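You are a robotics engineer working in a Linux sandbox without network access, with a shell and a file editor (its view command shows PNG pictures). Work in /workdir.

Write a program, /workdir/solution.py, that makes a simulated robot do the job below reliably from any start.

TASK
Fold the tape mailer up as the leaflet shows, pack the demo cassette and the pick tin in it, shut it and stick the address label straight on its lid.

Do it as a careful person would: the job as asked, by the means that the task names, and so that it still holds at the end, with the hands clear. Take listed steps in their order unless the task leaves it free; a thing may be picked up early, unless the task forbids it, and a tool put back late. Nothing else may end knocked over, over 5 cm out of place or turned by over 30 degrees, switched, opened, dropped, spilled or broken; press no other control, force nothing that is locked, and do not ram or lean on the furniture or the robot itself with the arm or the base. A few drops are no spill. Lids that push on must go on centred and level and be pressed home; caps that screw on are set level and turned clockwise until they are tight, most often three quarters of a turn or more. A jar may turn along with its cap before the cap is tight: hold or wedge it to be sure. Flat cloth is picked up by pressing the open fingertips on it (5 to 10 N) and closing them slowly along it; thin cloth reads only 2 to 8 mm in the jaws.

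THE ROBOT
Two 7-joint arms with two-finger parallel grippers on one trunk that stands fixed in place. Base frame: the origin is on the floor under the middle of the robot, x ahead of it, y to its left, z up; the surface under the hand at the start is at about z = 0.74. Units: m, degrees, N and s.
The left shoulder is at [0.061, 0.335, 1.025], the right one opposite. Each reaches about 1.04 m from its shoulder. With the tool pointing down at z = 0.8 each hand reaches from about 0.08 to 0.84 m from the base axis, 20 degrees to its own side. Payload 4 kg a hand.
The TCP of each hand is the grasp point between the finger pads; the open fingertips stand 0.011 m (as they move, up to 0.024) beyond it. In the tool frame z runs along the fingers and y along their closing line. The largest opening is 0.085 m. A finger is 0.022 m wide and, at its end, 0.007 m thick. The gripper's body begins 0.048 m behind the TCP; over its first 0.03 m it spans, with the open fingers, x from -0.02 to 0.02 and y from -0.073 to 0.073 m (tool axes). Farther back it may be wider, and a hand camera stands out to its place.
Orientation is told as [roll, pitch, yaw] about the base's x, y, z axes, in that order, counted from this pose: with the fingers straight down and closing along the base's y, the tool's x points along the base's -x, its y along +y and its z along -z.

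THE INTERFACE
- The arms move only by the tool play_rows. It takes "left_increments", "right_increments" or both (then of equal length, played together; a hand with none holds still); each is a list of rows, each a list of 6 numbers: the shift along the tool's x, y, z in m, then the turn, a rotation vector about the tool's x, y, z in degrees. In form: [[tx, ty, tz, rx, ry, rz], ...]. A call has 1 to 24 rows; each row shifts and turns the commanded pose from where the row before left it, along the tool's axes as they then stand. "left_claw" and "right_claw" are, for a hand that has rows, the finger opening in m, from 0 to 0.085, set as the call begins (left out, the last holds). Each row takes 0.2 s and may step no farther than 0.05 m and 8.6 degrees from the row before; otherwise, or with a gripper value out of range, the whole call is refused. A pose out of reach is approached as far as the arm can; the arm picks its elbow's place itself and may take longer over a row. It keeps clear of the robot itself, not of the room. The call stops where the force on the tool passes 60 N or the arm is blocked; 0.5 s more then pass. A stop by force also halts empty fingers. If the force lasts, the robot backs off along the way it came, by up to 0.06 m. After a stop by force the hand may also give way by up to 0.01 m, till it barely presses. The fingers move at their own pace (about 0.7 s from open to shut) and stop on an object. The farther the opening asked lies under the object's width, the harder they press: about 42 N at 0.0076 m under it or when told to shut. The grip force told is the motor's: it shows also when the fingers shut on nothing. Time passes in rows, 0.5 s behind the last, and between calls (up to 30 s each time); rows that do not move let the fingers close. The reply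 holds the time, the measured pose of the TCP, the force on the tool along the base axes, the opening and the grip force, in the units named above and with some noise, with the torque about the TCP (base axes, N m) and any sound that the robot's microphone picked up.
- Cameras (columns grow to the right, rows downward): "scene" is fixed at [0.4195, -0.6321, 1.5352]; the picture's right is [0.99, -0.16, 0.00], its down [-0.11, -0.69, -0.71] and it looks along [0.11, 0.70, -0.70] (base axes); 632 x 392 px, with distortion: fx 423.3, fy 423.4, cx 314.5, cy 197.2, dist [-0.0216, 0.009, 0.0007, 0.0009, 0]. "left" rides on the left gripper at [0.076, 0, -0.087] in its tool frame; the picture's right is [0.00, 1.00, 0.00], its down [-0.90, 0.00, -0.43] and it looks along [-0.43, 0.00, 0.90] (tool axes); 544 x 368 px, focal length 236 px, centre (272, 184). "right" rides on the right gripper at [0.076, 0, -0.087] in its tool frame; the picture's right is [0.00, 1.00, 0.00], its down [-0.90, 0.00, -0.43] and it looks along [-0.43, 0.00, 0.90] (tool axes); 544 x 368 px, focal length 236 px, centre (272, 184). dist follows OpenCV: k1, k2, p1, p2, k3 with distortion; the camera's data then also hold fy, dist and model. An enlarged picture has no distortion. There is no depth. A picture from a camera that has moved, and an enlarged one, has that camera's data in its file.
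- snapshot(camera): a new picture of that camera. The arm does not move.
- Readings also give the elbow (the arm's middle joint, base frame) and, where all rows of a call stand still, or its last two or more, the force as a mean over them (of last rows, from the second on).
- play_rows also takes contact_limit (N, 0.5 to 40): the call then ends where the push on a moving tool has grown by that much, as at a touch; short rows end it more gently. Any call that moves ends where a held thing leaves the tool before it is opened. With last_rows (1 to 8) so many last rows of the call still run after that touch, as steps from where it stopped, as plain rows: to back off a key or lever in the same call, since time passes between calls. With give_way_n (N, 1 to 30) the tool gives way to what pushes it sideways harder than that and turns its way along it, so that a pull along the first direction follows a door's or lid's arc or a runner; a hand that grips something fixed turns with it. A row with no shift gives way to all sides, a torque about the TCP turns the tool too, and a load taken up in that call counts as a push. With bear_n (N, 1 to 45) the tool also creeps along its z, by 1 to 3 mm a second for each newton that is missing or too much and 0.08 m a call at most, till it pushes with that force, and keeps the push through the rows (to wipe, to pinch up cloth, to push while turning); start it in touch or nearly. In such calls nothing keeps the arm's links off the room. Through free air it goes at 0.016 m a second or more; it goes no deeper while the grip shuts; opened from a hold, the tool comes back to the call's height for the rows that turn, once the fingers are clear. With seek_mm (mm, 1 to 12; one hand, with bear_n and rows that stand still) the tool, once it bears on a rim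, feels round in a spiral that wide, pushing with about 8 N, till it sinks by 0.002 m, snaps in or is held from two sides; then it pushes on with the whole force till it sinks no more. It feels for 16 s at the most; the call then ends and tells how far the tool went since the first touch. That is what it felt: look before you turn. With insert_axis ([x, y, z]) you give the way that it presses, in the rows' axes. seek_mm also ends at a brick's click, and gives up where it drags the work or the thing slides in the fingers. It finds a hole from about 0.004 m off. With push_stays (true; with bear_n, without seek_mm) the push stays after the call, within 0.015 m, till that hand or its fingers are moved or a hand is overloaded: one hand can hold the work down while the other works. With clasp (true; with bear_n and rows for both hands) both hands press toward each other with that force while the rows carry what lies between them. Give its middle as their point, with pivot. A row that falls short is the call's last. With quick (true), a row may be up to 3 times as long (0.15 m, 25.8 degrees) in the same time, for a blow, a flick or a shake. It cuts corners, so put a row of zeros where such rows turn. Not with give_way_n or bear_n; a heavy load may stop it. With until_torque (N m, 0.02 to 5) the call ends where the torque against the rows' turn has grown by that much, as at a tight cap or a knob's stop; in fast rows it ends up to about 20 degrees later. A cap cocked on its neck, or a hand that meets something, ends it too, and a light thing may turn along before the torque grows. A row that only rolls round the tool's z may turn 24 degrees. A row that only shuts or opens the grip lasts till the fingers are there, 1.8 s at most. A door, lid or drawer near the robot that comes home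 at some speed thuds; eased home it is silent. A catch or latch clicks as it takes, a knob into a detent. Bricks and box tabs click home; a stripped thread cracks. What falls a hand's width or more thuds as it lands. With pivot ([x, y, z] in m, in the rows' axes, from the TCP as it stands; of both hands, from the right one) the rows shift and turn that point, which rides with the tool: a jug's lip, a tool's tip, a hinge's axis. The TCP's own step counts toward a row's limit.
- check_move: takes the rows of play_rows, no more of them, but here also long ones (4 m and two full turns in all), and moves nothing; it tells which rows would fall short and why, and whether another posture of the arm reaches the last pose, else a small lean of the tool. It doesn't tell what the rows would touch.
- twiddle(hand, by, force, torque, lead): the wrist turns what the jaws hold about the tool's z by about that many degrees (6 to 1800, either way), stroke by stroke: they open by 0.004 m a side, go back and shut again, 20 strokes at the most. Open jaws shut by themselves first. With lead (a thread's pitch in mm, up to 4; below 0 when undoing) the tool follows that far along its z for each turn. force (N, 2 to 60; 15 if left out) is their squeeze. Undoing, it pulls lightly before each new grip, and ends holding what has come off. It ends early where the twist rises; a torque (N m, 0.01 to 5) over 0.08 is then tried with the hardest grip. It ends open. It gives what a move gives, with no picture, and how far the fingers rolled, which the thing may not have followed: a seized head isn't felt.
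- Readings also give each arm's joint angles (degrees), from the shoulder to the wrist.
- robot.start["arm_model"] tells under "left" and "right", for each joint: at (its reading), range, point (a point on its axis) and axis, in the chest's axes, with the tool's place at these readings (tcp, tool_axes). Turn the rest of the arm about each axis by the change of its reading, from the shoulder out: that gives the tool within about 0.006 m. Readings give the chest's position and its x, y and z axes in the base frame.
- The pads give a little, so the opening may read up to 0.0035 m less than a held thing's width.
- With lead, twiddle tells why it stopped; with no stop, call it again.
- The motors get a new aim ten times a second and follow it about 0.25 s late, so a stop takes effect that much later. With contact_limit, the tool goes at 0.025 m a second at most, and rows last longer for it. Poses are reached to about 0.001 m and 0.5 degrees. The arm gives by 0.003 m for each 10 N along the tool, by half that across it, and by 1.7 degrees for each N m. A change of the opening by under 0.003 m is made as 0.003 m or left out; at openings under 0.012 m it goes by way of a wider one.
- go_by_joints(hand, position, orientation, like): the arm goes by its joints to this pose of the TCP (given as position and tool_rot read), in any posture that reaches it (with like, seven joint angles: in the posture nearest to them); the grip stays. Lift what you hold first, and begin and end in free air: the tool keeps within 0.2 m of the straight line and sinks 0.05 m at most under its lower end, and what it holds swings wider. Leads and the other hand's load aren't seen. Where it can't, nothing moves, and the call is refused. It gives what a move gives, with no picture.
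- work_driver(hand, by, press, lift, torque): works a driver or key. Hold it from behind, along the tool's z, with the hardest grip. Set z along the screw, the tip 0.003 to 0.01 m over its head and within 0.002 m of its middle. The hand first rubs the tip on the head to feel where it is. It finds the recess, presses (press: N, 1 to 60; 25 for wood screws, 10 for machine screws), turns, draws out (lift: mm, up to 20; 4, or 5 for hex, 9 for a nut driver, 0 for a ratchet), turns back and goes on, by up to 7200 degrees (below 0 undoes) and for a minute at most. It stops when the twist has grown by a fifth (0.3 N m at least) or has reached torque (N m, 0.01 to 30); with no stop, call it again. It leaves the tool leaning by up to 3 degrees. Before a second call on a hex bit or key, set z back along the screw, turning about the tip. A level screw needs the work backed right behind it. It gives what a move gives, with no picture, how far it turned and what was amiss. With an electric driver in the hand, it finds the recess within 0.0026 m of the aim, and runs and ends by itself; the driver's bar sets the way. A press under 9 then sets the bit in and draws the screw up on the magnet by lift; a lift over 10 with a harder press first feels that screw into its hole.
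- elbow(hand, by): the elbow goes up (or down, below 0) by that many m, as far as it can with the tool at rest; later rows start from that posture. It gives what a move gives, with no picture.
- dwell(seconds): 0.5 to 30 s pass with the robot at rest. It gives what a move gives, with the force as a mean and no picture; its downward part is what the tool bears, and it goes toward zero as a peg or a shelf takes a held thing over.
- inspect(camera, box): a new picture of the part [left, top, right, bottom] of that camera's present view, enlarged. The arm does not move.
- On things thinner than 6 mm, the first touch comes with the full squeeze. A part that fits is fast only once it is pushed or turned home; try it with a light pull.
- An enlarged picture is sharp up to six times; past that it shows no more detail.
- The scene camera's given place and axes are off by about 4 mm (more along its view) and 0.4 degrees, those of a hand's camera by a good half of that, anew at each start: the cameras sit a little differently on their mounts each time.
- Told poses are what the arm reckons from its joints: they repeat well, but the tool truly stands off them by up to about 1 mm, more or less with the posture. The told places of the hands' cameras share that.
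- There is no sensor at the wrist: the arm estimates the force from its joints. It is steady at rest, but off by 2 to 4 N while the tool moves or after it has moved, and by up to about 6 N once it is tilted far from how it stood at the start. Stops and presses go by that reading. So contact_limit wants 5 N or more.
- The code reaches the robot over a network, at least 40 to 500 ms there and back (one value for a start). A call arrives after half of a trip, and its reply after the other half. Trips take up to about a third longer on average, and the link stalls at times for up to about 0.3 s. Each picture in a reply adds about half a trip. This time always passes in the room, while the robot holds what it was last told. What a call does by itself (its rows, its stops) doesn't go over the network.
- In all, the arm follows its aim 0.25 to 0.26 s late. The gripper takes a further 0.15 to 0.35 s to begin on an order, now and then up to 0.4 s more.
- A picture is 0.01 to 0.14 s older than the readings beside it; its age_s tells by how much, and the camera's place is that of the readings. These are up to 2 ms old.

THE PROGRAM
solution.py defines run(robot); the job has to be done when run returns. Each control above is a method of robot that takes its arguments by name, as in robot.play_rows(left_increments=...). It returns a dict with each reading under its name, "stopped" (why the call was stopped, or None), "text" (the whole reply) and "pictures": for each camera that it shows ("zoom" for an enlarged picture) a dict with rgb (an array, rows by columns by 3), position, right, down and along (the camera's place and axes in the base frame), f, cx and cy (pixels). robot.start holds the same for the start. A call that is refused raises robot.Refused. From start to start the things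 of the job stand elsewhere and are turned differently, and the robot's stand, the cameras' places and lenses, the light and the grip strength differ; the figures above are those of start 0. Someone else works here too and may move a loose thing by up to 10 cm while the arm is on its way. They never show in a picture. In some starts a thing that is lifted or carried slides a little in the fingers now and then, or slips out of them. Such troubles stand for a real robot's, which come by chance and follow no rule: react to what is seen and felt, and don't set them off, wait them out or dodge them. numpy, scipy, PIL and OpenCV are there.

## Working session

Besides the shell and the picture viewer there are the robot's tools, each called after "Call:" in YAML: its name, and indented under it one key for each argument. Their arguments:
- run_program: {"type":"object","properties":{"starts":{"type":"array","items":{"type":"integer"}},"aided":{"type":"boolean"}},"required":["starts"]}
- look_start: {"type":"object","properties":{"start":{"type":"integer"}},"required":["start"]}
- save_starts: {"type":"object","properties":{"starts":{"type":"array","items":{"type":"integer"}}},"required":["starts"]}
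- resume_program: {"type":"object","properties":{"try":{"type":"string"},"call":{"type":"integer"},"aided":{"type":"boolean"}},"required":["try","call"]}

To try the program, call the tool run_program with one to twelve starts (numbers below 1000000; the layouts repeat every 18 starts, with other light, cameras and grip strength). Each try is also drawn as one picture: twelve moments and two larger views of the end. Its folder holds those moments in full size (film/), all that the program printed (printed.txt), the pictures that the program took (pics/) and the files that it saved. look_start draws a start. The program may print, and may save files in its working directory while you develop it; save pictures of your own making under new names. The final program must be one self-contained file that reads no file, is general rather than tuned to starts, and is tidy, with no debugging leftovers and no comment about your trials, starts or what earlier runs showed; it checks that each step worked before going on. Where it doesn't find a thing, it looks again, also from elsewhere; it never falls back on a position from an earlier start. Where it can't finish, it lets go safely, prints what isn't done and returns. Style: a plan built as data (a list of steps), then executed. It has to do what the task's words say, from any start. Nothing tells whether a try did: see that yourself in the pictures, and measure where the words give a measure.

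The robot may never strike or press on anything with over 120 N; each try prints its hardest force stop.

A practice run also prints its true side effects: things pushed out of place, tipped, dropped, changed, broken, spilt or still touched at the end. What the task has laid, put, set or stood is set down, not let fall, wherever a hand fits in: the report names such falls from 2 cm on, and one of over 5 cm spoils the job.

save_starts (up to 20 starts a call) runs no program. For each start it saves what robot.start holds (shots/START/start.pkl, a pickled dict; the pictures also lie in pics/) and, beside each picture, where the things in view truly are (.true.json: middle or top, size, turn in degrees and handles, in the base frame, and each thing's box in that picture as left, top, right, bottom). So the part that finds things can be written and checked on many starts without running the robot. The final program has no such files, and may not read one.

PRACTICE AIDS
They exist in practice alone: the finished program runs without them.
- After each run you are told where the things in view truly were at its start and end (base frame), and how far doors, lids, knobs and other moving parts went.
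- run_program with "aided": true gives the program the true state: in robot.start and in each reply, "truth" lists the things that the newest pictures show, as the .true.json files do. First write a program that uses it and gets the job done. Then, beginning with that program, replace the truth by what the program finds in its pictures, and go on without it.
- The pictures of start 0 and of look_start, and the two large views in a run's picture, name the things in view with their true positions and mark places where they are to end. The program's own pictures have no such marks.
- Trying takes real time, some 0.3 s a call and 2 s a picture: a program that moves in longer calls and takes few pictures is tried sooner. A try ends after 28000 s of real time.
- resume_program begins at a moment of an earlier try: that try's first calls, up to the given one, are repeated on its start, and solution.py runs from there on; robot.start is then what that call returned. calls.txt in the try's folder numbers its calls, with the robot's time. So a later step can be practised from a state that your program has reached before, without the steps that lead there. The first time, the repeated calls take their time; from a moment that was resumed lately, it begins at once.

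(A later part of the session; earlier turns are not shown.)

```bash
cd /workdir/src; cat p3_arms.py
```

```text
# ----------------------------------------------------------------------------------------- arms

def swing(a, b):
    return Rotation.from_matrix(a.axes.T @ b.axes).as_rotvec()


def between(a, b, count):
    shares = np.arange(1, count + 1)[:, None] / count
    turns = Rotation.from_rotvec(shares * swing(a, b)).as_matrix()
    return [Pose(at, a.axes @ part) for at, part in zip(a.at + shares * (b.at - a.at), turns)]


def within_reach(hand, pose):
    """The pose, shifted level toward the shoulder or away from it if the arm cannot reach it."""
    arm = pose.backed(WRIST).at - SHOULDER[hand]
    outward = np.hypot(*arm[:2])
    limits = np.sqrt(np.maximum(np.square(REACH) - arm[2] ** 2, 0))
    return pose.shifted(arm * (1, 1, 0) * (np.clip(outward, *limits) / outward - 1))


class Hands:
    """Both hands, moved along poses that are given in `frame`."""

    def __init__(self, frame, aim):
        self.frame, self.aim = frame, dict(aim)
        self.gap = dict.fromkeys(SIDE, 0)
        self.pressing, self.gripping, self.clicked = {}, set(), False

    def rows(self, paths, step, degrees):
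        """The paths cut into rows; the hands reach their poses together, and a shorter path waits at its end."""
        rows = {hand: [self.aim[hand]] for hand in paths}
        for k in range(max(map(len, paths.values()))):
            legs = {hand: (rows[hand][-1], path[min(k, len(path) - 1)]) for hand, path in paths.items()}
            needed = max(max(np.linalg.norm(b.at - a.at) / step, np.degrees(np.linalg.norm(swing(a, b))) / degrees)
                         for a, b in legs.values())
            for hand, leg in legs.items():
                rows[hand] += between(*leg, max(1, int(np.ceil(needed - 1e-6))))
        return {hand: poses[1:] for hand, poses in rows.items()}

    def move(self, paths, gaps=None, step=30):
        gaps = gaps or {}
        self.gap.update(gaps)
        self.gripping -= set(gaps)
        for hand in paths:
            self.pressing.pop(hand, None)
        self.follow({hand: [self.frame.pose(pose) for pose in path] for hand, path in paths.items()}, gaps, step)

    def go(self, hand, *path, gap=None, step=30):
        self.move({hand: path}, None if gap is None else {hand: gap}, step)

    def here(self, hand):
        return self.frame.local(self.aim[hand])

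    def jaws(self, hand, gap):
        self.go(hand, self.here(hand), gap=gap)

    def pinch(self, hand, thinnest, thickest):
        self.jaws(hand, 0)
        self.gripping.add(hand)
        self.expect_width(hand, thinnest, thickest)

    def press(self, hand, pose, depth, creep=0.0, step=8):
        """Aim under a surface and stay there. A pressing tip creeps away from the shoulder, so aim short."""
        relaxed, target = self.aim[hand], self.frame.pose(pose)
        inward = unit((SHOULDER[hand] - target.at) * (1, 1, 0))
        pressed = target.shifted((inward * creep - Z) * depth)
        self.follow({hand: [pressed]}, {}, step)
        self.pressing[hand] = (relaxed, pressed)

    def hold(self, hand, pose, force):
        """Press with about this force, so that no push is left along the surface."""
        free = self.force(hand)
        self.press(hand, pose, force / 1.4, creep=0.4)
        relaxed, pressed = self.pressing[hand]
        excess = self.force(hand) - free - Z * force
        inward = unit((SHOULDER[hand] - pressed.at) * (1, 1, 0))
        pressed = pressed.shifted(np.clip(0.6 * excess - 0.24 * excess[2] * inward, -7, 7))
        self.follow({hand: [pressed]}, {}, 8)
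        self.pressing[hand] = (relaxed, pressed)

    def bear(self, hand, pose, depth):
        """Aim under a pose, and tell how far the hand sinks below it."""
        self.go(hand, *[pose.shifted(Z * -depth)] * 2, step=10)
        return depth - self.give(hand)[2]

    def relax(self, hand):
        if hand in self.pressing:
            self.follow({hand: [self.pressing.pop(hand)[0]]}, {}, 12)

    def let_go(self, hand, back=60):
        """Take the load off, open if the jaws hold something, and back away along the fingers."""
        self.relax(hand)
        if hand in self.gripping or self.gap[hand]:
            self.jaws(hand, min(85, round(self.width(hand)) + 22))
        self.go(hand, self.here(hand).backed(back), self.here(hand).backed(back, 30), step=40)


class Arms(Hands):
    """The real hands."""

    def __init__(self, robot):
        self.robot, self.reading = robot, robot.start
        super().__init__(BASE, {hand: self.measured(hand) for hand in SIDE})

    def measured(self, hand):
        axes = Rotation.from_euler('xyz', self.reading[f'{hand}_tool_rot'], degrees=True).as_matrix() * (-1, 1, -1)
        return Pose(np.array(self.reading[f'{hand}_position']) * 1000, axes)

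    def width(self, hand):
        return self.reading[f'{hand}_finger_gap'] * 1000

    def force(self, hand):
        return np.array(self.reading[f'{hand}_force'])

    def give(self, hand):
        """How far the hand is held off its aim."""
        return (self.measured(hand).at - self.aim[hand].at) @ self.frame.axes

    def is_loaded(self, hand):
        return np.linalg.norm(self.give(hand)) > 2.1

    def expect_width(self, hand, thinnest, thickest):
        if not thinnest <= self.width(hand) <= thickest:
            raise Failed(f'the {hand} jaws read {self.width(hand):.1f} mm')

    def take_stock(self, hands=SIDE):
        self.aim.update({hand: self.measured(hand) for hand in hands})

    def note(self, reply):
        self.reading = reply
        self.clicked |= 'click' in reply['text']
        return reply

    def wait(self, seconds):
        self.note(self.robot.dwell(seconds=seconds))

    def raise_elbow(self, hand):
        """An elbow that hangs inward is in the other arm's way."""
        ahead, elbow = self.aim[hand].backed(WRIST).at - SHOULDER[hand], np.array(self.reading[f'{hand}_elbow']) * 1000
        if (elbow - SHOULDER[hand]) @ unit(np.cross(ahead, Z)) * SIDE[hand] > 30:
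            self.note(self.robot.elbow(hand=hand, by=0.15))

    def follow(self, paths, gaps, step):
        rows = self.rows({hand: [within_reach(hand, pose) for pose in path] for hand, path in paths.items()}, step, 8.4)
        for first in range(0, len(next(iter(rows.values()))), 24):
            order = {f'{hand}_claw': gap / 1000 for hand, gap in gaps.items()}
            for hand, poses in rows.items():
                poses = [self.aim[hand]] + poses[first:first + 24]
                order[f'{hand}_increments'] = [[*((b.at - a.at) @ a.axes / 1000).tolist(), *np.degrees(swing(a, b)).tolist()]
                                               for a, b in zip(poses, poses[1:])]
                self.aim[hand] = poses[-1]
            reply = self.note(self.robot.play_rows(**order))
            stopped = reply['stopped'] or ''.join(re.findall('out of reach.*', reply['text'])[:1])
            if stopped:
                played = first + self.recover(stopped)
                rest = {hand: poses[played:] for hand, poses in rows.items() if poses[played:]}
                return self.follow(rest, gaps, min(1.3 * step, 48)) if rest else None

    def recover(self, stopped):
        """Take up the hold again after a harmless stop, and tell how many rows are behind."""
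        self.take_stock()
        short = re.search(r'short by ([\d.]+) m and ([\d.]+) degrees', stopped)
        if 'held thing' not in stopped and not (short and float(short[1]) < 0.02 and float(short[2]) < 8):
            raise Failed(stopped)
        for hand, (_, pressed) in self.pressing.items():
            if np.linalg.norm(self.force(hand)) > 12:
                self.aim[hand] = pressed
            self.follow({hand: [pressed]}, {}, 8)
        return int(re.search(r'row (\d+)', stopped)[1]) - (not short)


class Rehearsal(Hands):
    """Hands that only note where some motions take them, in the mailer's frame."""

    def __init__(self, motions, folds, aim):
        super().__init__(BASE, aim)
        self.moments, self.poses = [], []
        for motion in filter(callable, motions):
            motion(self, folds)
        self.card = underside(mailer_rims(BASE, folds)[0], 12)
        self.swept = underside(np.vstack([hand_cloud(gap) @ pose.axes.T + pose.at for pose, gap in self.poses]))

    def width(self, hand):
        return self.gap[hand]

    def give(self, hand):
        return np.zeros(3)

    force = give

    def is_loaded(self, hand):
        return True

    def expect_width(self, hand, thinnest, thickest):
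        self.gap[hand] = round((thinnest + thickest) / 2)

    def wait(self, seconds):
        pass

    raise_elbow = wait

    def press(self, hand, pose, *_, **__):
        super().press(hand, pose, 0)

    hold = press

    def bear(self, hand, pose, depth):
        return super().bear(hand, pose, 0)

    def follow(self, paths, gaps, step):
        rows = self.rows(paths, 35, 20)
        for poses in zip(*rows.values()):
            for hand, pose in zip(rows, poses):
                self.aim[hand] = pose
                self.poses.append((pose, self.gap[hand]))
            self.moments.append({hand: (self.aim[hand], self.gap[hand]) for hand in SIDE})

    def wrists(self, hand):
        """The wrist's places and the camera's directions."""
        poses = [moment[hand][0] for moment in self.moments]
        return np.array([pose.backed(WRIST).at for pose in poses]), np.array([pose.axes[:, 0] for pose in poses])

    def abreast(self, mailer):
        """How far the left wrist stays to the left of the right one."""
        return ((self.wrists('left')[0] - self.wrists('right')[0]) @ mailer.axes[1]).min()

    def apart(self):
        """The least distance between the hands, as far as it is small."""
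        least = 60
        for (left, left_gap), (right, right_gap) in (moment.values() for moment in self.moments):
            cloud = (hand_cloud(right_gap) @ right.axes.T + right.at - left.at) @ left.axes
            least = min(least, hand_tree(left_gap).query(cloud, distance_upper_bound=least)[0].min())
        return least
```

```bash
cd /workdir/src; cat p4_room.py p6_job.py
```

```text
# ----------------------------------------------------------------------------------------- room

def dread(margin, scale):
    """A cost that is 1 at no margin and fades as the margin grows."""
    return np.exp(np.minimum(-margin / scale, 0)) + np.maximum(-margin / scale, 0)


def underside(cloud, cell=10):
    """The lowest points of a cloud, which are all that can meet things that stand on the table."""
    cloud = cloud[cloud[:, 2] < Room.ZS[-1]]
    return thinned(cloud[np.argsort(cloud[:, 2])], (cell, cell, np.inf))


class Room:
    """Where the table ends, and how far it is from anywhere to what stands on it."""

    CELL = 6
    XS, YS, ZS = np.arange(0, 1200, CELL), np.arange(-810, 810, CELL), np.arange(0, 330, CELL)

    def __init__(self, views, mailer, boxes):
        """boxes: (frame of the top, size) of the tall things that were made out."""
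        self.table = mailer.origin[2]
        table, seen = mean_from_above(views, looks_like_table, self.XS, self.YS, self.table)
        wooden = mean_from_above(views, looks_like_card, self.XS, self.YS, self.table)[0] > 0
        blank = self.covered([mailer.points(np.pad(panel.outline, ((0, 0), (0, 1)))) for panel in PANELS.values()])
        known = (seen > 0.9) & ~ndimage.binary_dilation(blank, iterations=2)
        ahead = np.abs(self.YS) < 300
        share = (table * known)[:, ahead].sum(axis=1) / np.maximum(known[:, ahead].sum(axis=1), 1)
        rise = np.convolve(share, [1] * 6 + [-1] * 6, 'same')
        self.edge = self.XS[np.argmax(np.where((self.XS > 180) & (self.XS < mailer.origin[0]), rise, -9))] - self.CELL / 2
        taken = ndimage.binary_opening(known & (table < 0.3) & (self.XS > self.edge + 12)[:, None], iterations=1)
        tall = ndimage.binary_fill_holes(np.pad(taken & ~wooden, ((0, 1), (0, 0)), constant_values=True))[:-1]
        heights = np.maximum(2 * self.CELL * ndimage.distance_transform_edt(tall), 24 * taken)
        for top, size in boxes:
            outline = top.points(np.pad(rectangle(*size), ((0, 0), (0, 1))))
            heights = np.maximum(heights, self.covered([outline]) * (top.origin[2] - self.table + 3))
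        self.distance = (ndimage.distance_transform_edt(heights[:, :, None] <= self.ZS) - 0.5).astype(np.float32) * self.CELL

    def covered(self, outlines):
        mask = np.zeros((len(self.XS), len(self.YS)), np.uint8)
        for outline in outlines:
            cells = (outline[:, 1::-1] - (self.YS[0], self.XS[0])) / self.CELL
            cv2.fillConvexPoly(mask, np.round(cells * 8).astype(np.int32), 1, shift=3)
        return mask

    def clearance(self, cloud, yaw, xs, ys):
        """How near a cloud comes to anything, with its frame turned by yaw and set at each of xs by ys."""
        x, y, z = (cloud @ Frame(0, 0, 0, yaw).axes.T).T
        i, j, k = (np.clip(np.round((values - grid[0]) / self.CELL), 0, len(grid) - 1).astype(int) for values, grid in
                   ((np.add.outer(xs, x), self.XS), (np.add.outer(ys, y), self.YS), (z, self.ZS)))
        return self.distance[i[:, None], j[None], k].min(axis=2)

    def reach(self, hand, wrists, cameras, yaw, xs, ys):
        axes = Frame(0, 0, 0, yaw).axes
        origins = np.stack(np.meshgrid(xs, ys, [self.table], indexing='ij'), axis=-1)
        return reach_margin(hand, wrists @ axes.T + origins, cameras @ axes.T).min(axis=2)

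    def costs(self, rehearsal, yaws, xs, ys):
        """How awkward a rehearsed motion is with the mailer at each of yaws by xs by ys."""
        hands = rehearsal.swept
        footing = np.vstack([hands[hands[:, 2] < 5], block((-85, 85), (-50, 50), [0])])
        wrists = {hand: rehearsal.wrists(hand) for hand in SIDE}
        costs = []
        for yaw in yaws:
            around = self.clearance(rehearsal.card, yaw, xs, ys)
            cost = dread(self.clearance(hands, yaw, xs, ys) - 6, 8) + dread(around - 4, 6) + 0.3 * dread(around, 50)
            cost += dread((footing @ level(-yaw)).min() + np.array(xs)[:, None] - self.edge - 6, 7)
            costs.append(cost + sum(dread(self.reach(hand, *wrists[hand], yaw, xs, ys), 14) for hand in SIDE))
        return np.array(costs)

    def route(self, start, goal, card, grip):
        """Frames along which the mailer can slide from start to goal, held at the point grip."""
        ends = np.array([[start.yaw, *start.origin[:2]], [start.yaw + wrap(goal.yaw - start.yaw), *goal.origin[:2]]])
        path = np.linspace(*ends, 25)
        if min(self.clearance(card, yaw, [x], [y]).item() for yaw, x, y in path) < 14:
            path = self.way_round(ends, card, grip)
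        travel = np.cumsum(np.linalg.norm(np.diff(path, axis=0, prepend=path[:1]) * (3, 1, 1), axis=1))
        marks = np.linspace(0, travel[-1], int(travel[-1] / 18) + 2)
        return [Frame(x, y, self.table, yaw) for yaw, x, y in zip(*(np.interp(marks, travel, part) for part in path.T))]

    def way_round(self, ends, card, grip):
        grids = ends[0, 0] + np.arange(-270, 271, 6), np.arange(330, 790, 10), np.arange(-280, 340, 10)
        yaws, xs, ys = grids
        costs = []
        for yaw in yaws[:60]:
            nearest = (card @ Frame(0, 0, 0, yaw).axes[0]).min() + xs[:, None]
            reach = np.max([self.reach(hand, [grip + Z * 333], level(-yaw), yaw, xs, ys) for hand in SIDE], axis=0)
            costs.append(1 + 40 * dread(self.clearance(card, yaw, xs, ys) - 4, 6) + np.maximum(self.edge - nearest, 0) / 60
                         + 20 * (dread(xs[:, None] - self.edge - 30, 12) + dread(nearest - 170, 12) + dread(reach, 10)))
        costs = np.array(costs)[np.arange(len(yaws)) % 60]
        nodes = np.arange(costs.size).reshape(costs.shape)
        links = []
        for step in list(itertools.product((-1, 0, 1), repeat=3))[14:]:
            a, b = (tuple(slice(max(0, -s * d), n - max(0, s * d)) for d, n in zip(step, costs.shape)) for s in (1, -1))
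            links.append([((costs[a] + costs[b]) * np.linalg.norm(np.multiply(step, (15, 10, 10)))), nodes[a], nodes[b]])
        weights, a, b = (np.concatenate([part.ravel() for part in parts]) for parts in zip(*links))

        def node(place):
            return nodes[tuple(np.abs(grid - value).argmin() for grid, value in zip(grids, place))]

        lengths, before = sparse.csgraph.dijkstra(sparse.csr_matrix((weights, (a, b)), (costs.size,) * 2), directed=False,
                                                  indices=node(ends[0]), return_predecessors=True)
        goal = min((ends[1] + (turns, 0, 0) for turns in (-360, 0, 360) if yaws[0] <= ends[1, 0] + turns <= yaws[-1]),
                   key=lambda place: lengths[node(place)])
        chain = [node(goal)]
        while before[chain[-1]] >= 0:
            chain.append(before[chain[-1]])
        path = np.column_stack([grid[index] for grid, index in zip(grids, np.unravel_index(chain[::-1], costs.shape))])
        return np.vstack([ends[0], ndimage.gaussian_filter1d(path, 1.2, axis=0, mode='nearest')[1:-1], goal])


# ------------------------------------------------------------------------------------------ job

SPOTS = np.arange(50, 131, 8), np.arange(400, 760, 12), np.arange(-240, 300, 12)      # yaws, xs, ys
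SLIDE_COST = 0.25


class Job:
    """What is known of the table and the mailer, and the ways to find out more."""

    def __init__(self, robot):
        self.robot, self.arms = robot, Arms(robot)
        self.mounts = {hand: np.zeros(6) for hand in SIDE}
        self.folds = dict.fromkeys(HINGES, 0.0)
        self.tints, self.things, self.ratings, self.views, self.locked_sides = {}, {}, {}, [], set()
        self.mailer = self.room = self.label_grip = None

    def view(self, hand):
        pieces = [piece @ pose.axes.T + pose.at for name, pose in zip(SIDE, map(self.arms.measured, SIDE))
                  for piece in hand_pieces(round(self.arms.width(name)))]
        view = View(hand, self.robot.snapshot(camera=hand)['pictures'][hand], self.mounts[hand], pieces)
        return view.balance(self.tints[hand]) if self.tints else view

    def views_from(self, poses, frame=BASE):
        """Take the hands to these poses in free air, and take a picture with each."""
        self.arms.frame = frame
        self.arms.move({hand: [pose, pose] for hand, pose in poses.items()}, dict.fromkeys(poses, 0), 45)
        self.arms.take_stock(poses)
        self.arms.frame = self.mailer
        return [self.view(hand) for hand in poses]

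    def views_of_mailer(self, back):
        yaw = self.mailer.yaw if self.faces_robot() else 90
        return self.views_from({hand: lookout(hand, back) for hand in SIDE}, Frame(*self.mailer.origin, yaw))

    def faces_robot(self):
        return abs(wrap(self.mailer.yaw - 90)) < 45

    def believe(self, values):
        self.mailer, self.folds = unpack(values)
        self.arms.frame = self.mailer

    def spread(self, shift, changed=()):
        return np.array([shift, shift, 0.01, shift / 2] + [10 if hinge in changed else 3 if self.folds[hinge] > 10 else 1.5
                                                           for hinge in HINGES])

    def look(self, hoped=None):
        """Find the mailer and its folds again; hoped tells the folds that may have changed."""
        hoped, self.views = hoped or {}, []
        for back in (10, 90, -60):
            self.views += self.views_of_mailer(back)
            if hoped and len(self.views) < 4:
                continue
            folding = [(4 + HINGES.index(hinge), np.arange(-10, 121, 8) - angle) for hinge, angle in hoped.items()]
            nudged = [(0, (-6, -4, -2, 2, 4, 6)), (1, (-6, -4, -2, 2, 4, 6)), (3, (-4, -2, 2, 4))]
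            moved = [(0, np.arange(-112, 113, 8)), (1, np.arange(-112, 113, 8)), (3, np.arange(-32, 33, 4))]
            for options in (folding[:1] + nudged + folding, 3 * moved + nudged + folding):
                start = cover_card(self.views, pack(self.mailer, {**self.folds, **hoped}), options)
                values, _, agreeing = fit_mailer(self.views, start, self.spread(10, hoped))
                if agreeing > 0.6:
                    return self.believe(values)
        raise Failed('the mailer was not made out')

    def glance(self):
        """See how a holding hand has shifted the mailer, without moving."""
        before = pack(self.mailer, self.folds)
        values, _, agreeing = fit_mailer([self.view(hand) for hand in SIDE], before, self.spread(3))
        if agreeing < 0.4 or np.linalg.norm(values[:2] - before[:2]) > 8:
            raise Failed('the mailer is not where it was')
        self.believe(values)

    def locate(self, thing, hand):
        """Look down on a thing where it was last seen, and from higher up if it is not there."""
        (x, y, _), yaw = self.things[thing].origin, self.things[thing].yaw
        for height, span in ((195, 125), (300, 250)):
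            views = []
            for aside in (-40, 40):
                views += self.views_from({hand: tip_at((x - 50, y + aside, self.room.table + height), lean(-20), X)})
            top, contrast = find_thing(views, thing, self.room.table, (x, y), span)
            if contrast > 0.28:
                self.things[thing] = Frame(*top.origin, yaw + wrap(2 * (top.yaw - yaw)) / 2)
                return self.things[thing]
        raise Failed(f'the {thing.name} was not found')

    def withdraw(self, all_hands=False):
        """Let go, the holding hand last; a hand that the other one blocks tries again after it."""
        arms = self.arms
        blocked = []
        for hand in sorted(SIDE, key=lambda hand: hand in arms.pressing):
            if hand in arms.pressing or hand in arms.gripping or (all_hands and arms.aim[hand].at[2] < TABLE_HEIGHT + 215):
                try:
                    arms.let_go(hand)
                except Failed:
                    blocked.append(hand)
        for hand in blocked:
            arms.let_go(hand)

    def play(self, motions):
        self.arms.frame = self.mailer
        for motion in motions:
            if motion is GLANCE:
                self.glance()
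            else:
                motion(self.arms, self.folds)

    def cost(self, rehearsal):
        (x, y, _), yaw = self.mailer.origin, self.mailer.yaw
        return self.room.costs(rehearsal, [yaw], [x], [y]).item()

    def easiest(self, ways):
        """Of several lists of motions, the one that keeps farthest from every limit where the mailer lies."""
        if len(ways) == 1:
            return ways[0]
        start = {hand: self.mailer.local(pose) for hand, pose in self.arms.aim.items()}
        alone = {motion: self.cost(Rehearsal([motion], self.folds, start)) for motion in filter(callable, set().union(*ways))}
        costs = np.array([sum(alone.get(motion, 0) for motion in way) for way in ways])
        tried = set()
        while (best := int(np.argmin(costs))) not in tried:
            tried.add(best)
            together = Rehearsal(ways[best], self.folds, start)
            costs[best] += dread(together.apart() - 8, 8) + dread(together.abreast(self.mailer) - 100, 40)
        return ways[best]

    def rehearse(self, steps):
        """Rate every spot on the table for each of these steps."""
        folds = dict(self.folds)
        for step in steps:
            rehearsal = Rehearsal(step.ways[0], folds, {hand: lookout(hand) for hand in SIDE})
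            self.ratings[step] = rehearsal, self.room.costs(rehearsal, *SPOTS) + ((SPOTS[0] - 90) / 120)[:, None, None] ** 2
            folds.update({hinge: hoped for hinge, (hoped, _) in step.result.items()})

    def make_room(self, step):
        """Slide the mailer to the best spot for this step and those that follow, if that is worth it."""
        steps = PLAN[PLAN.index(step):]
        self.rehearse(steps[:1] if self.ratings else steps)
        ahead, here, elsewhere = 0, 0, 0
        for later in reversed(steps):
            rehearsal, costs = self.ratings[later]
            ahead = costs + np.minimum(ahead, elsewhere)
            here = self.cost(rehearsal) + min(here, elsewhere)
            elsewhere = ahead.min() + SLIDE_COST if later.slide else np.inf
        if here > elsewhere or not self.faces_robot():
            yaw, x, y = (grid[k] for grid, k in zip(SPOTS, np.unravel_index(np.argmin(ahead), ahead.shape)))
            self.slide(Frame(x, y, self.room.table, yaw))

    def slide(self, goal):
        """Draw the mailer over the table by a wall, with a new grip where the arm's reach ends."""
        arms = self.arms
        for _ in range(4):
            grips = [side_wall_grip(hand) for hand in SIDE if hand in self.locked_sides] or front_wall_grips(self.folds)
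            held = grips[0].way_in[-1]
            cloud = underside(np.vstack([mailer_rims(BASE, self.folds)[0], hand_cloud(0) @ held.axes.T + held.at]), 14)
            path = self.room.route(self.mailer, goal, cloud, held.at)

            def in_reach(grip):
                margins = np.minimum.accumulate([ease(grip.hand, frame.pose(grip.way_in[-1])) for frame in path])
                return np.sum(margins > 0), min(margins[-1], 60) - 200 * grip.way_in[-1].axes[2, 2]

            grip = max(grips, key=in_reach)
            path, idle = path[:max(in_reach(grip)[0], 2)], OTHER[grip.hand]
            aside = SIDE[idle] * (max(SIDE[idle] * frame.origin[1] for frame in path) + 300)
            arms.frame = BASE
            arms.go(idle, tip_at((430, aside, self.room.table + 240), Z, X), step=45)
            arms.frame = self.mailer
            take(arms, grip)
            arms.frame = BASE
            arms.go(grip.hand, *[frame.pose(grip.way_in[-1].shifted(Z * 0.6)) for frame in path[1:]], step=22)
            self.believe(pack(path[-1], self.folds))
            arms.go(grip.hand, *[grip.way_in[-1]] * 3, *grip.way_in[-2::-1], gap=grip.gap, step=40)
            self.look()
            if np.linalg.norm(self.mailer.origin - goal.origin) < 12 and abs(wrap(self.mailer.yaw - goal.yaw)) < 8:
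                return
        raise Failed('the mailer could not be slid into place')


# ---------------------------------------------------------------------------------------- steps
# A step has a name, an attempt at it, and a check that looks whether it is done.

class Survey:
    name = 'find the things on the table'

    def attempt(self, job):
        joints = {hand: job.arms.reading[f'{hand}_joint angles'][6] for hand in SIDE}
        wound = {hand: -SIDE[hand] * np.sign(joint) * (abs(joint) > 90) for hand, joint in joints.items()}
        views = []
        for x, y, azimuth, leaning in ((400, 230, 172, 0), (430, 200, 90, 0), (440, 170, 0, 0), (600, 330, 0, -25)):
            views += job.views_from({hand: tip_at((x, y * s, TABLE_HEIGHT + 320), lean(leaning), level(wound[hand] * azimuth))
                                     for hand, s in SIDE.items()})
        job.tints = {hand: table_tint([view for view in views if view.hand == hand]) for hand in SIDE}
        views = [view.balance(job.tints[view.hand]) for view in views]
        job.mailer = find_flat(views, looks_like_card, [panel.outline for panel in PANELS.values()], [TABLE_HEIGHT],
                               ((330, 820), (-350, 400)), 5, range(0, 360, 4))[0]
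        views += job.views_of_mailer(10)
        values, _, agreeing = fit_mailer(views, pack(job.mailer, job.folds), np.array([20, 20, 3, 10] + [0.3] * len(HINGES)), job.mounts)
        if agreeing < 0.6:
            raise Failed('the flat mailer was not found')
        job.believe(values)
        table = job.mailer.origin[2]
        tin = find_thing(views, TIN, table, (600, 0), 520)[0]
        cassette = find_thing(views, CASSETTE, table, tin.origin, 170)[0]
        label = facing_feeder(views, find_thing(views, LABEL, table, (500, -300), 280)[0])
        job.things = {TIN: tin, CASSETTE: cassette, LABEL: label}
        job.room = Room(views, job.mailer, [(tin, TIN.size), (cassette, (121, 17)), (label, LABEL.size),
                                            (Frame(*label.points(Y * 55), label.yaw), (120, 118))])

    def done(self, job):
        return job.room is not None


def facing_feeder(views, label):
    """The label's frame, turned so that the dark feeder lies toward its y."""
    patch = block((-30, 0, 30), (45, 65, 85), [0])

    def shade(frame):
        return np.median(np.concatenate([sample(view.pale, pixels)[sample(view.seen, pixels) > 0.9] for view in views
                                         for pixels in [view.project(frame.points(patch))]] + [[1]]))

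    return min((Frame(*label.origin, label.yaw + half) for half in (0, 180)), key=shade)


class Fold:
    """ways: lists of motions, of which the easiest is played. result: for each hinge, the angle hoped
    for and the least that will do. slide: whether the mailer can be slid to a better spot first."""

    def __init__(self, name, ways, result, slide=True):
        self.name, self.ways, self.result, self.slide = name, ways, result, slide

    def attempt(self, job):
        if self.slide:
            job.make_room(self)
        job.play(job.easiest(self.ways))

    def done(self, job):
        job.look({hinge: hoped for hinge, (hoped, _) in self.result.items()})
        return all(job.folds[hinge] >= least for hinge, (_, least) in self.result.items())


class RollSide(Fold):
    """A side is fast once its tab has clicked into the base. A click between two calls goes unheard,
    so a side that still stands after it was pressed a second time counts too."""

    def __init__(self, hand, ways):
        self.hand, self.hinges = hand, [f'{hand} {part}' for part in ('outer wall', 'wall top', 'inner wall')]
        super().__init__(f'roll the {hand} side over its ears', ways, dict(zip(self.hinges, ((90, 82), (89, 0), (91, 0)))))

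    def attempt(self, job):
        job.arms.clicked = False
        super().attempt(job)

    def done(self, job):
        outer = self.hinges[0]
        stood = job.folds[outer] > 82
        if not job.arms.clicked:
            job.look(dict(zip(self.hinges, (52, 41, 68))))
        if (job.arms.clicked or job.folds[outer] > 82) and super().done(job) and (job.arms.clicked or stood):
            job.locked_sides.add(self.hand)
        return self.hand in job.locked_sides


def shows(job, looks, size, frame):
    """The share of a level patch that looks so in the newest pictures."""
    patch = frame.points(block(*(np.linspace(-half, half, 9) for half in np.divide(size, 2)), [0]))
    return (sum(sample((looks(view) > 0) * view.seen, view.project(patch)).sum() for view in job.views)
            / max(sum(sample(view.seen, view.project(patch)).sum() for view in job.views), 1))


class Pack:
    """Take a thing from above and lay it in the tray."""

    hand, slide, result = 'left', True, {}

    def attempt(self, job):
        arms = job.arms
        job.make_room(self)
        hindered = None
        for _ in range(5):
            top = job.locate(self.thing, self.hand)
            grasp, width = max(self.grasps(top), key=lambda option: min(ease(self.hand, option[0]), 80)
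                               - option[1] / 2 - 60 * (option[1] == hindered))
            arms.frame = BASE
            high, opening = grasp.shifted(Z * (job.room.table + 205 - grasp.at[2])), min(85, width + 33)
            arms.go(self.hand, high, *[grasp.shifted(Z * 45)] * 2, gap=opening, step=40)
            if self.is_at(job.view(self.hand), top):
                arms.go(self.hand, grasp, step=15)
                try:
                    arms.pinch(self.hand, width - 4, width + 3)
                    break
                except Failed:
                    hindered = width
                    arms.jaws(self.hand, opening)
            arms.go(self.hand, grasp.shifted(Z * 45), high)
        else:
            raise Failed(f'the {self.thing.name} could not be gripped')
        arms.go(self.hand, grasp.shifted(Z * 8), grasp.shifted(Z * 20), high)
        arms.expect_width(self.hand, width - 4, width + 3)
        try:
            job.play(job.easiest(self.ways))
        except Failed:
            if self.hand in arms.gripping and arms.width(self.hand) > 10:
                arms.go(self.hand, arms.here(self.hand).shifted(Z * (high.at[2] - arms.aim[self.hand].at[2])))
                arms.frame = BASE
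                arms.go(self.hand, high, grasp.shifted(Z * 20))
                arms.go(self.hand, grasp, step=8)
            raise

    def done(self, job):
        job.look()
        return self.is_inside(job)


class PackCassette(Pack):
    name, thing = 'pack the cassette', CASSETTE
    ways = [[partial(lay_cassette, hand='left', camera=camera)] for camera in (-X, X)]

    def grasps(self, top):
        return [(top.pose(tip_at(-13 * Z, Z, camera, 17)), 17) for camera in (X, -X)]

    def is_at(self, view, top):
        return outlined(view, CASSETTE.size, top) > 0.87

    def is_inside(self, job):
        return shows(job, lambda view: -view.card, (70, 40), Frame(*job.mailer.points((0, 8, 20)), job.mailer.yaw)) > 0.4


class PackTin(Pack):
    name, thing = 'pack the pick tin', TIN
    ways = [[partial(lay_tin, hand='left')]]

    def grasps(self, top):
        return [(top.pose(tip_at(-12 * Z, tilted(level(azimuth), 12), level(azimuth), width)), width)
                for azimuth, width in ((0, 40), (90, 58), (180, 40), (270, 58))]

    def is_at(self, view, top):
        now, contrast = fit_top([view], looks_orange, TIN.size, top, 0.3)
        return contrast > 0.3 and np.linalg.norm(now.origin - top.origin) < 7

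    def is_inside(self, job):
        return shows(job, looks_orange, (40, 40), Frame(*job.mailer.points((0, 2, 38)), job.mailer.yaw)) > 0.3


class StickLabel:
    name, hand, slide, result = 'stick the label on', 'right', False, {}
    ways = [[partial(lay_label, hand='right', grip=label_grip(-8)), partial(press_label, hand='left')]]

    def attempt(self, job):
        if not (job.label_grip and self.measure(job)):
            feeder = job.arms.frame = job.locate(LABEL, self.hand)
            job.label_grip = max(map(label_grip, (-8, -20, -32)), key=lambda grip: min(ease(self.hand, feeder.pose(grip)), 130))
            peel_label(job.arms, self.hand, job.label_grip)
            if not self.measure(job):
                raise Failed('the label is not in the fingers')
        job.play([partial(lay_label, hand=self.hand, grip=job.label_grip), partial(press_label, hand=OTHER[self.hand])])

    def measure(self, job):
        """Hold the label over the lid and see from straight above how it lies in the fingers."""
        held = LABEL_PLACE.pose(job.label_grip).shifted(Z * 75)
        job.arms.frame = job.mailer
        job.arms.go(self.hand, held, gap=0)
        view, = job.views_from({OTHER[self.hand]: tip_at((30, 66, 210), Z, FRONT)}, job.mailer)
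        job.arms.go(OTHER[self.hand], lookout(OTHER[self.hand]))
        label = plain_top(view, LABEL.size, self.place(job, 72))
        if label:
            job.label_grip = Frame(*label.origin[:2], self.place(job, 75).origin[2], label.yaw).local(job.mailer.pose(held))
        return label

    def place(self, job, rise=0):
        return Frame(*job.mailer.points(LABEL_PLACE.origin + Z * rise), job.mailer.yaw + LABEL_PLACE.yaw)

    def done(self, job):
        job.look()
        label, contrast = fit_top(job.views, lambda view: -view.card, LABEL.size, self.place(job), 1)
        return contrast > 0.4 and abs(wrap(label.yaw - self.place(job).yaw)) < 5


# ----------------------------------------------------------------------------------------- plan

def front_wall_ways(motion, behind, force):
    """The blank lies at any angle, so either hand may work on any part of the wall, and the other may lean any way behind it."""
    ways = []
    for hand in SIDE:
        holds = {x: [partial(hold_down, hand=OTHER[hand], spot=(x, behind), up=tilted(level(azimuth), 40),
                             camera=level(azimuth + turned), force=force)
                     for azimuth in range(15, 166, 25) for turned in (90, 0, -90)] for x in (-45, 0, 45)}
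        for x, camera in itertools.product((-62, -24, 24, 62), (X, -X)):
            work = [partial(hover, hand=hand, flap=front_flap(x, camera)), GLANCE, partial(motion, hand=hand, flap=front_flap(x, camera))]
            ways += [[hold] + work for spot in holds if abs(spot - x) < 30 for hold in holds[spot]]
    return ways


def back_wall_steps(hand):
    s = SIDE[hand]
    lift = [partial(hold_down, hand=OTHER[hand], spot=(-24 * s, 168), up=lean(-40 * s, -12), force=28),
            partial(hover, hand=hand, flap=tuck_flap(hand)), GLANCE, partial(lift_back_wall, hand=hand)]
    crease = [partial(hold_side, hand=OTHER[hand]), partial(crease_back_wall, hand=hand)]
    return [Fold('lift the back wall', [lift], {'back': (38, 18), 'tuck': (55, -20), 'lid': (3, -20)}),
            Fold('stand the back wall up', [crease], {'back': (86, 82), 'tuck': (25, -20), 'lid': (0, -20)})]


def side_steps(hand, hold):
    ears = [hold, GLANCE] + [partial(fold_ear, hand=hand, wall=wall) for wall in ('front', 'back')]
    roll = [hold, GLANCE] + [partial(motion, hand=hand) for motion in (square_walls, roll_side, click_side)]
    return [Fold(f'turn the {hand} ears in', [ears], {f'{hand} {wall} ear': (81, 60) for wall in ('front', 'back')}),
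            RollSide(hand, [roll])]


def wing_step(hand):
    motions = [partial(hold_side_wall, hand=OTHER[hand]), GLANCE, partial(fold_wing, hand=hand)]
    return Fold(f'turn the {hand} wing in', [motions], {f'{hand} wing': (86, 75)})


HOLD_CORNER = [partial(hold_corner, hand='left'), GLANCE]

PLAN = [
    Survey(),
    Fold('lift the front wall', front_wall_ways(pry_front_wall, 0, 30), {'front': (42, 28)}, slide=False),
    Fold('stand the front wall up', front_wall_ways(crease_front_wall, 34, 20), {'front': (86, 82)}, slide=False),
    *back_wall_steps('right'),
    *side_steps('left', partial(hold_down, hand='right', spot=(-20, -8), up=lean(-38, -10))),
    *side_steps('right', partial(hold_side_wall, hand='left', forward=24)),
    PackCassette(),
    PackTin(),
    wing_step('left'),
    wing_step('right'),
    Fold('bend the tuck flap', [HOLD_CORNER + [partial(fold_tuck, hand='right')]], {'tuck': (66, 55)}),
    Fold('shut the lid', [HOLD_CORNER + [partial(close_lid, hand='right'), partial(press_home, hand='right')]],
         {'lid': (90, 80), 'tuck': (88, 0)}),
    StickLabel(),
]
ATTEMPTS = 3


def carry_out(job, step):
    for _ in range(ATTEMPTS):
        try:
            step.attempt(job)
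            job.withdraw()
        except Failed as trouble:
            print(f'{step.name}: {trouble}')
            job.withdraw(all_hands=True)
        if step.done(job):
            return
    raise Failed(f'it did not work in {ATTEMPTS} attempts')


def run(robot):
    job = Job(robot)
    for k, step in enumerate(PLAN):
        try:
            carry_out(job, step)
        except (Failed, robot.Refused) as trouble:
            with contextlib.suppress(Failed, robot.Refused):
                job.withdraw(all_hands=True)
            print(f'Gave up ({trouble}). Not done:', '; '.join(left.name for left in PLAN[k:]))
            return
    print('The mailer is folded, packed, shut and labelled.')
```

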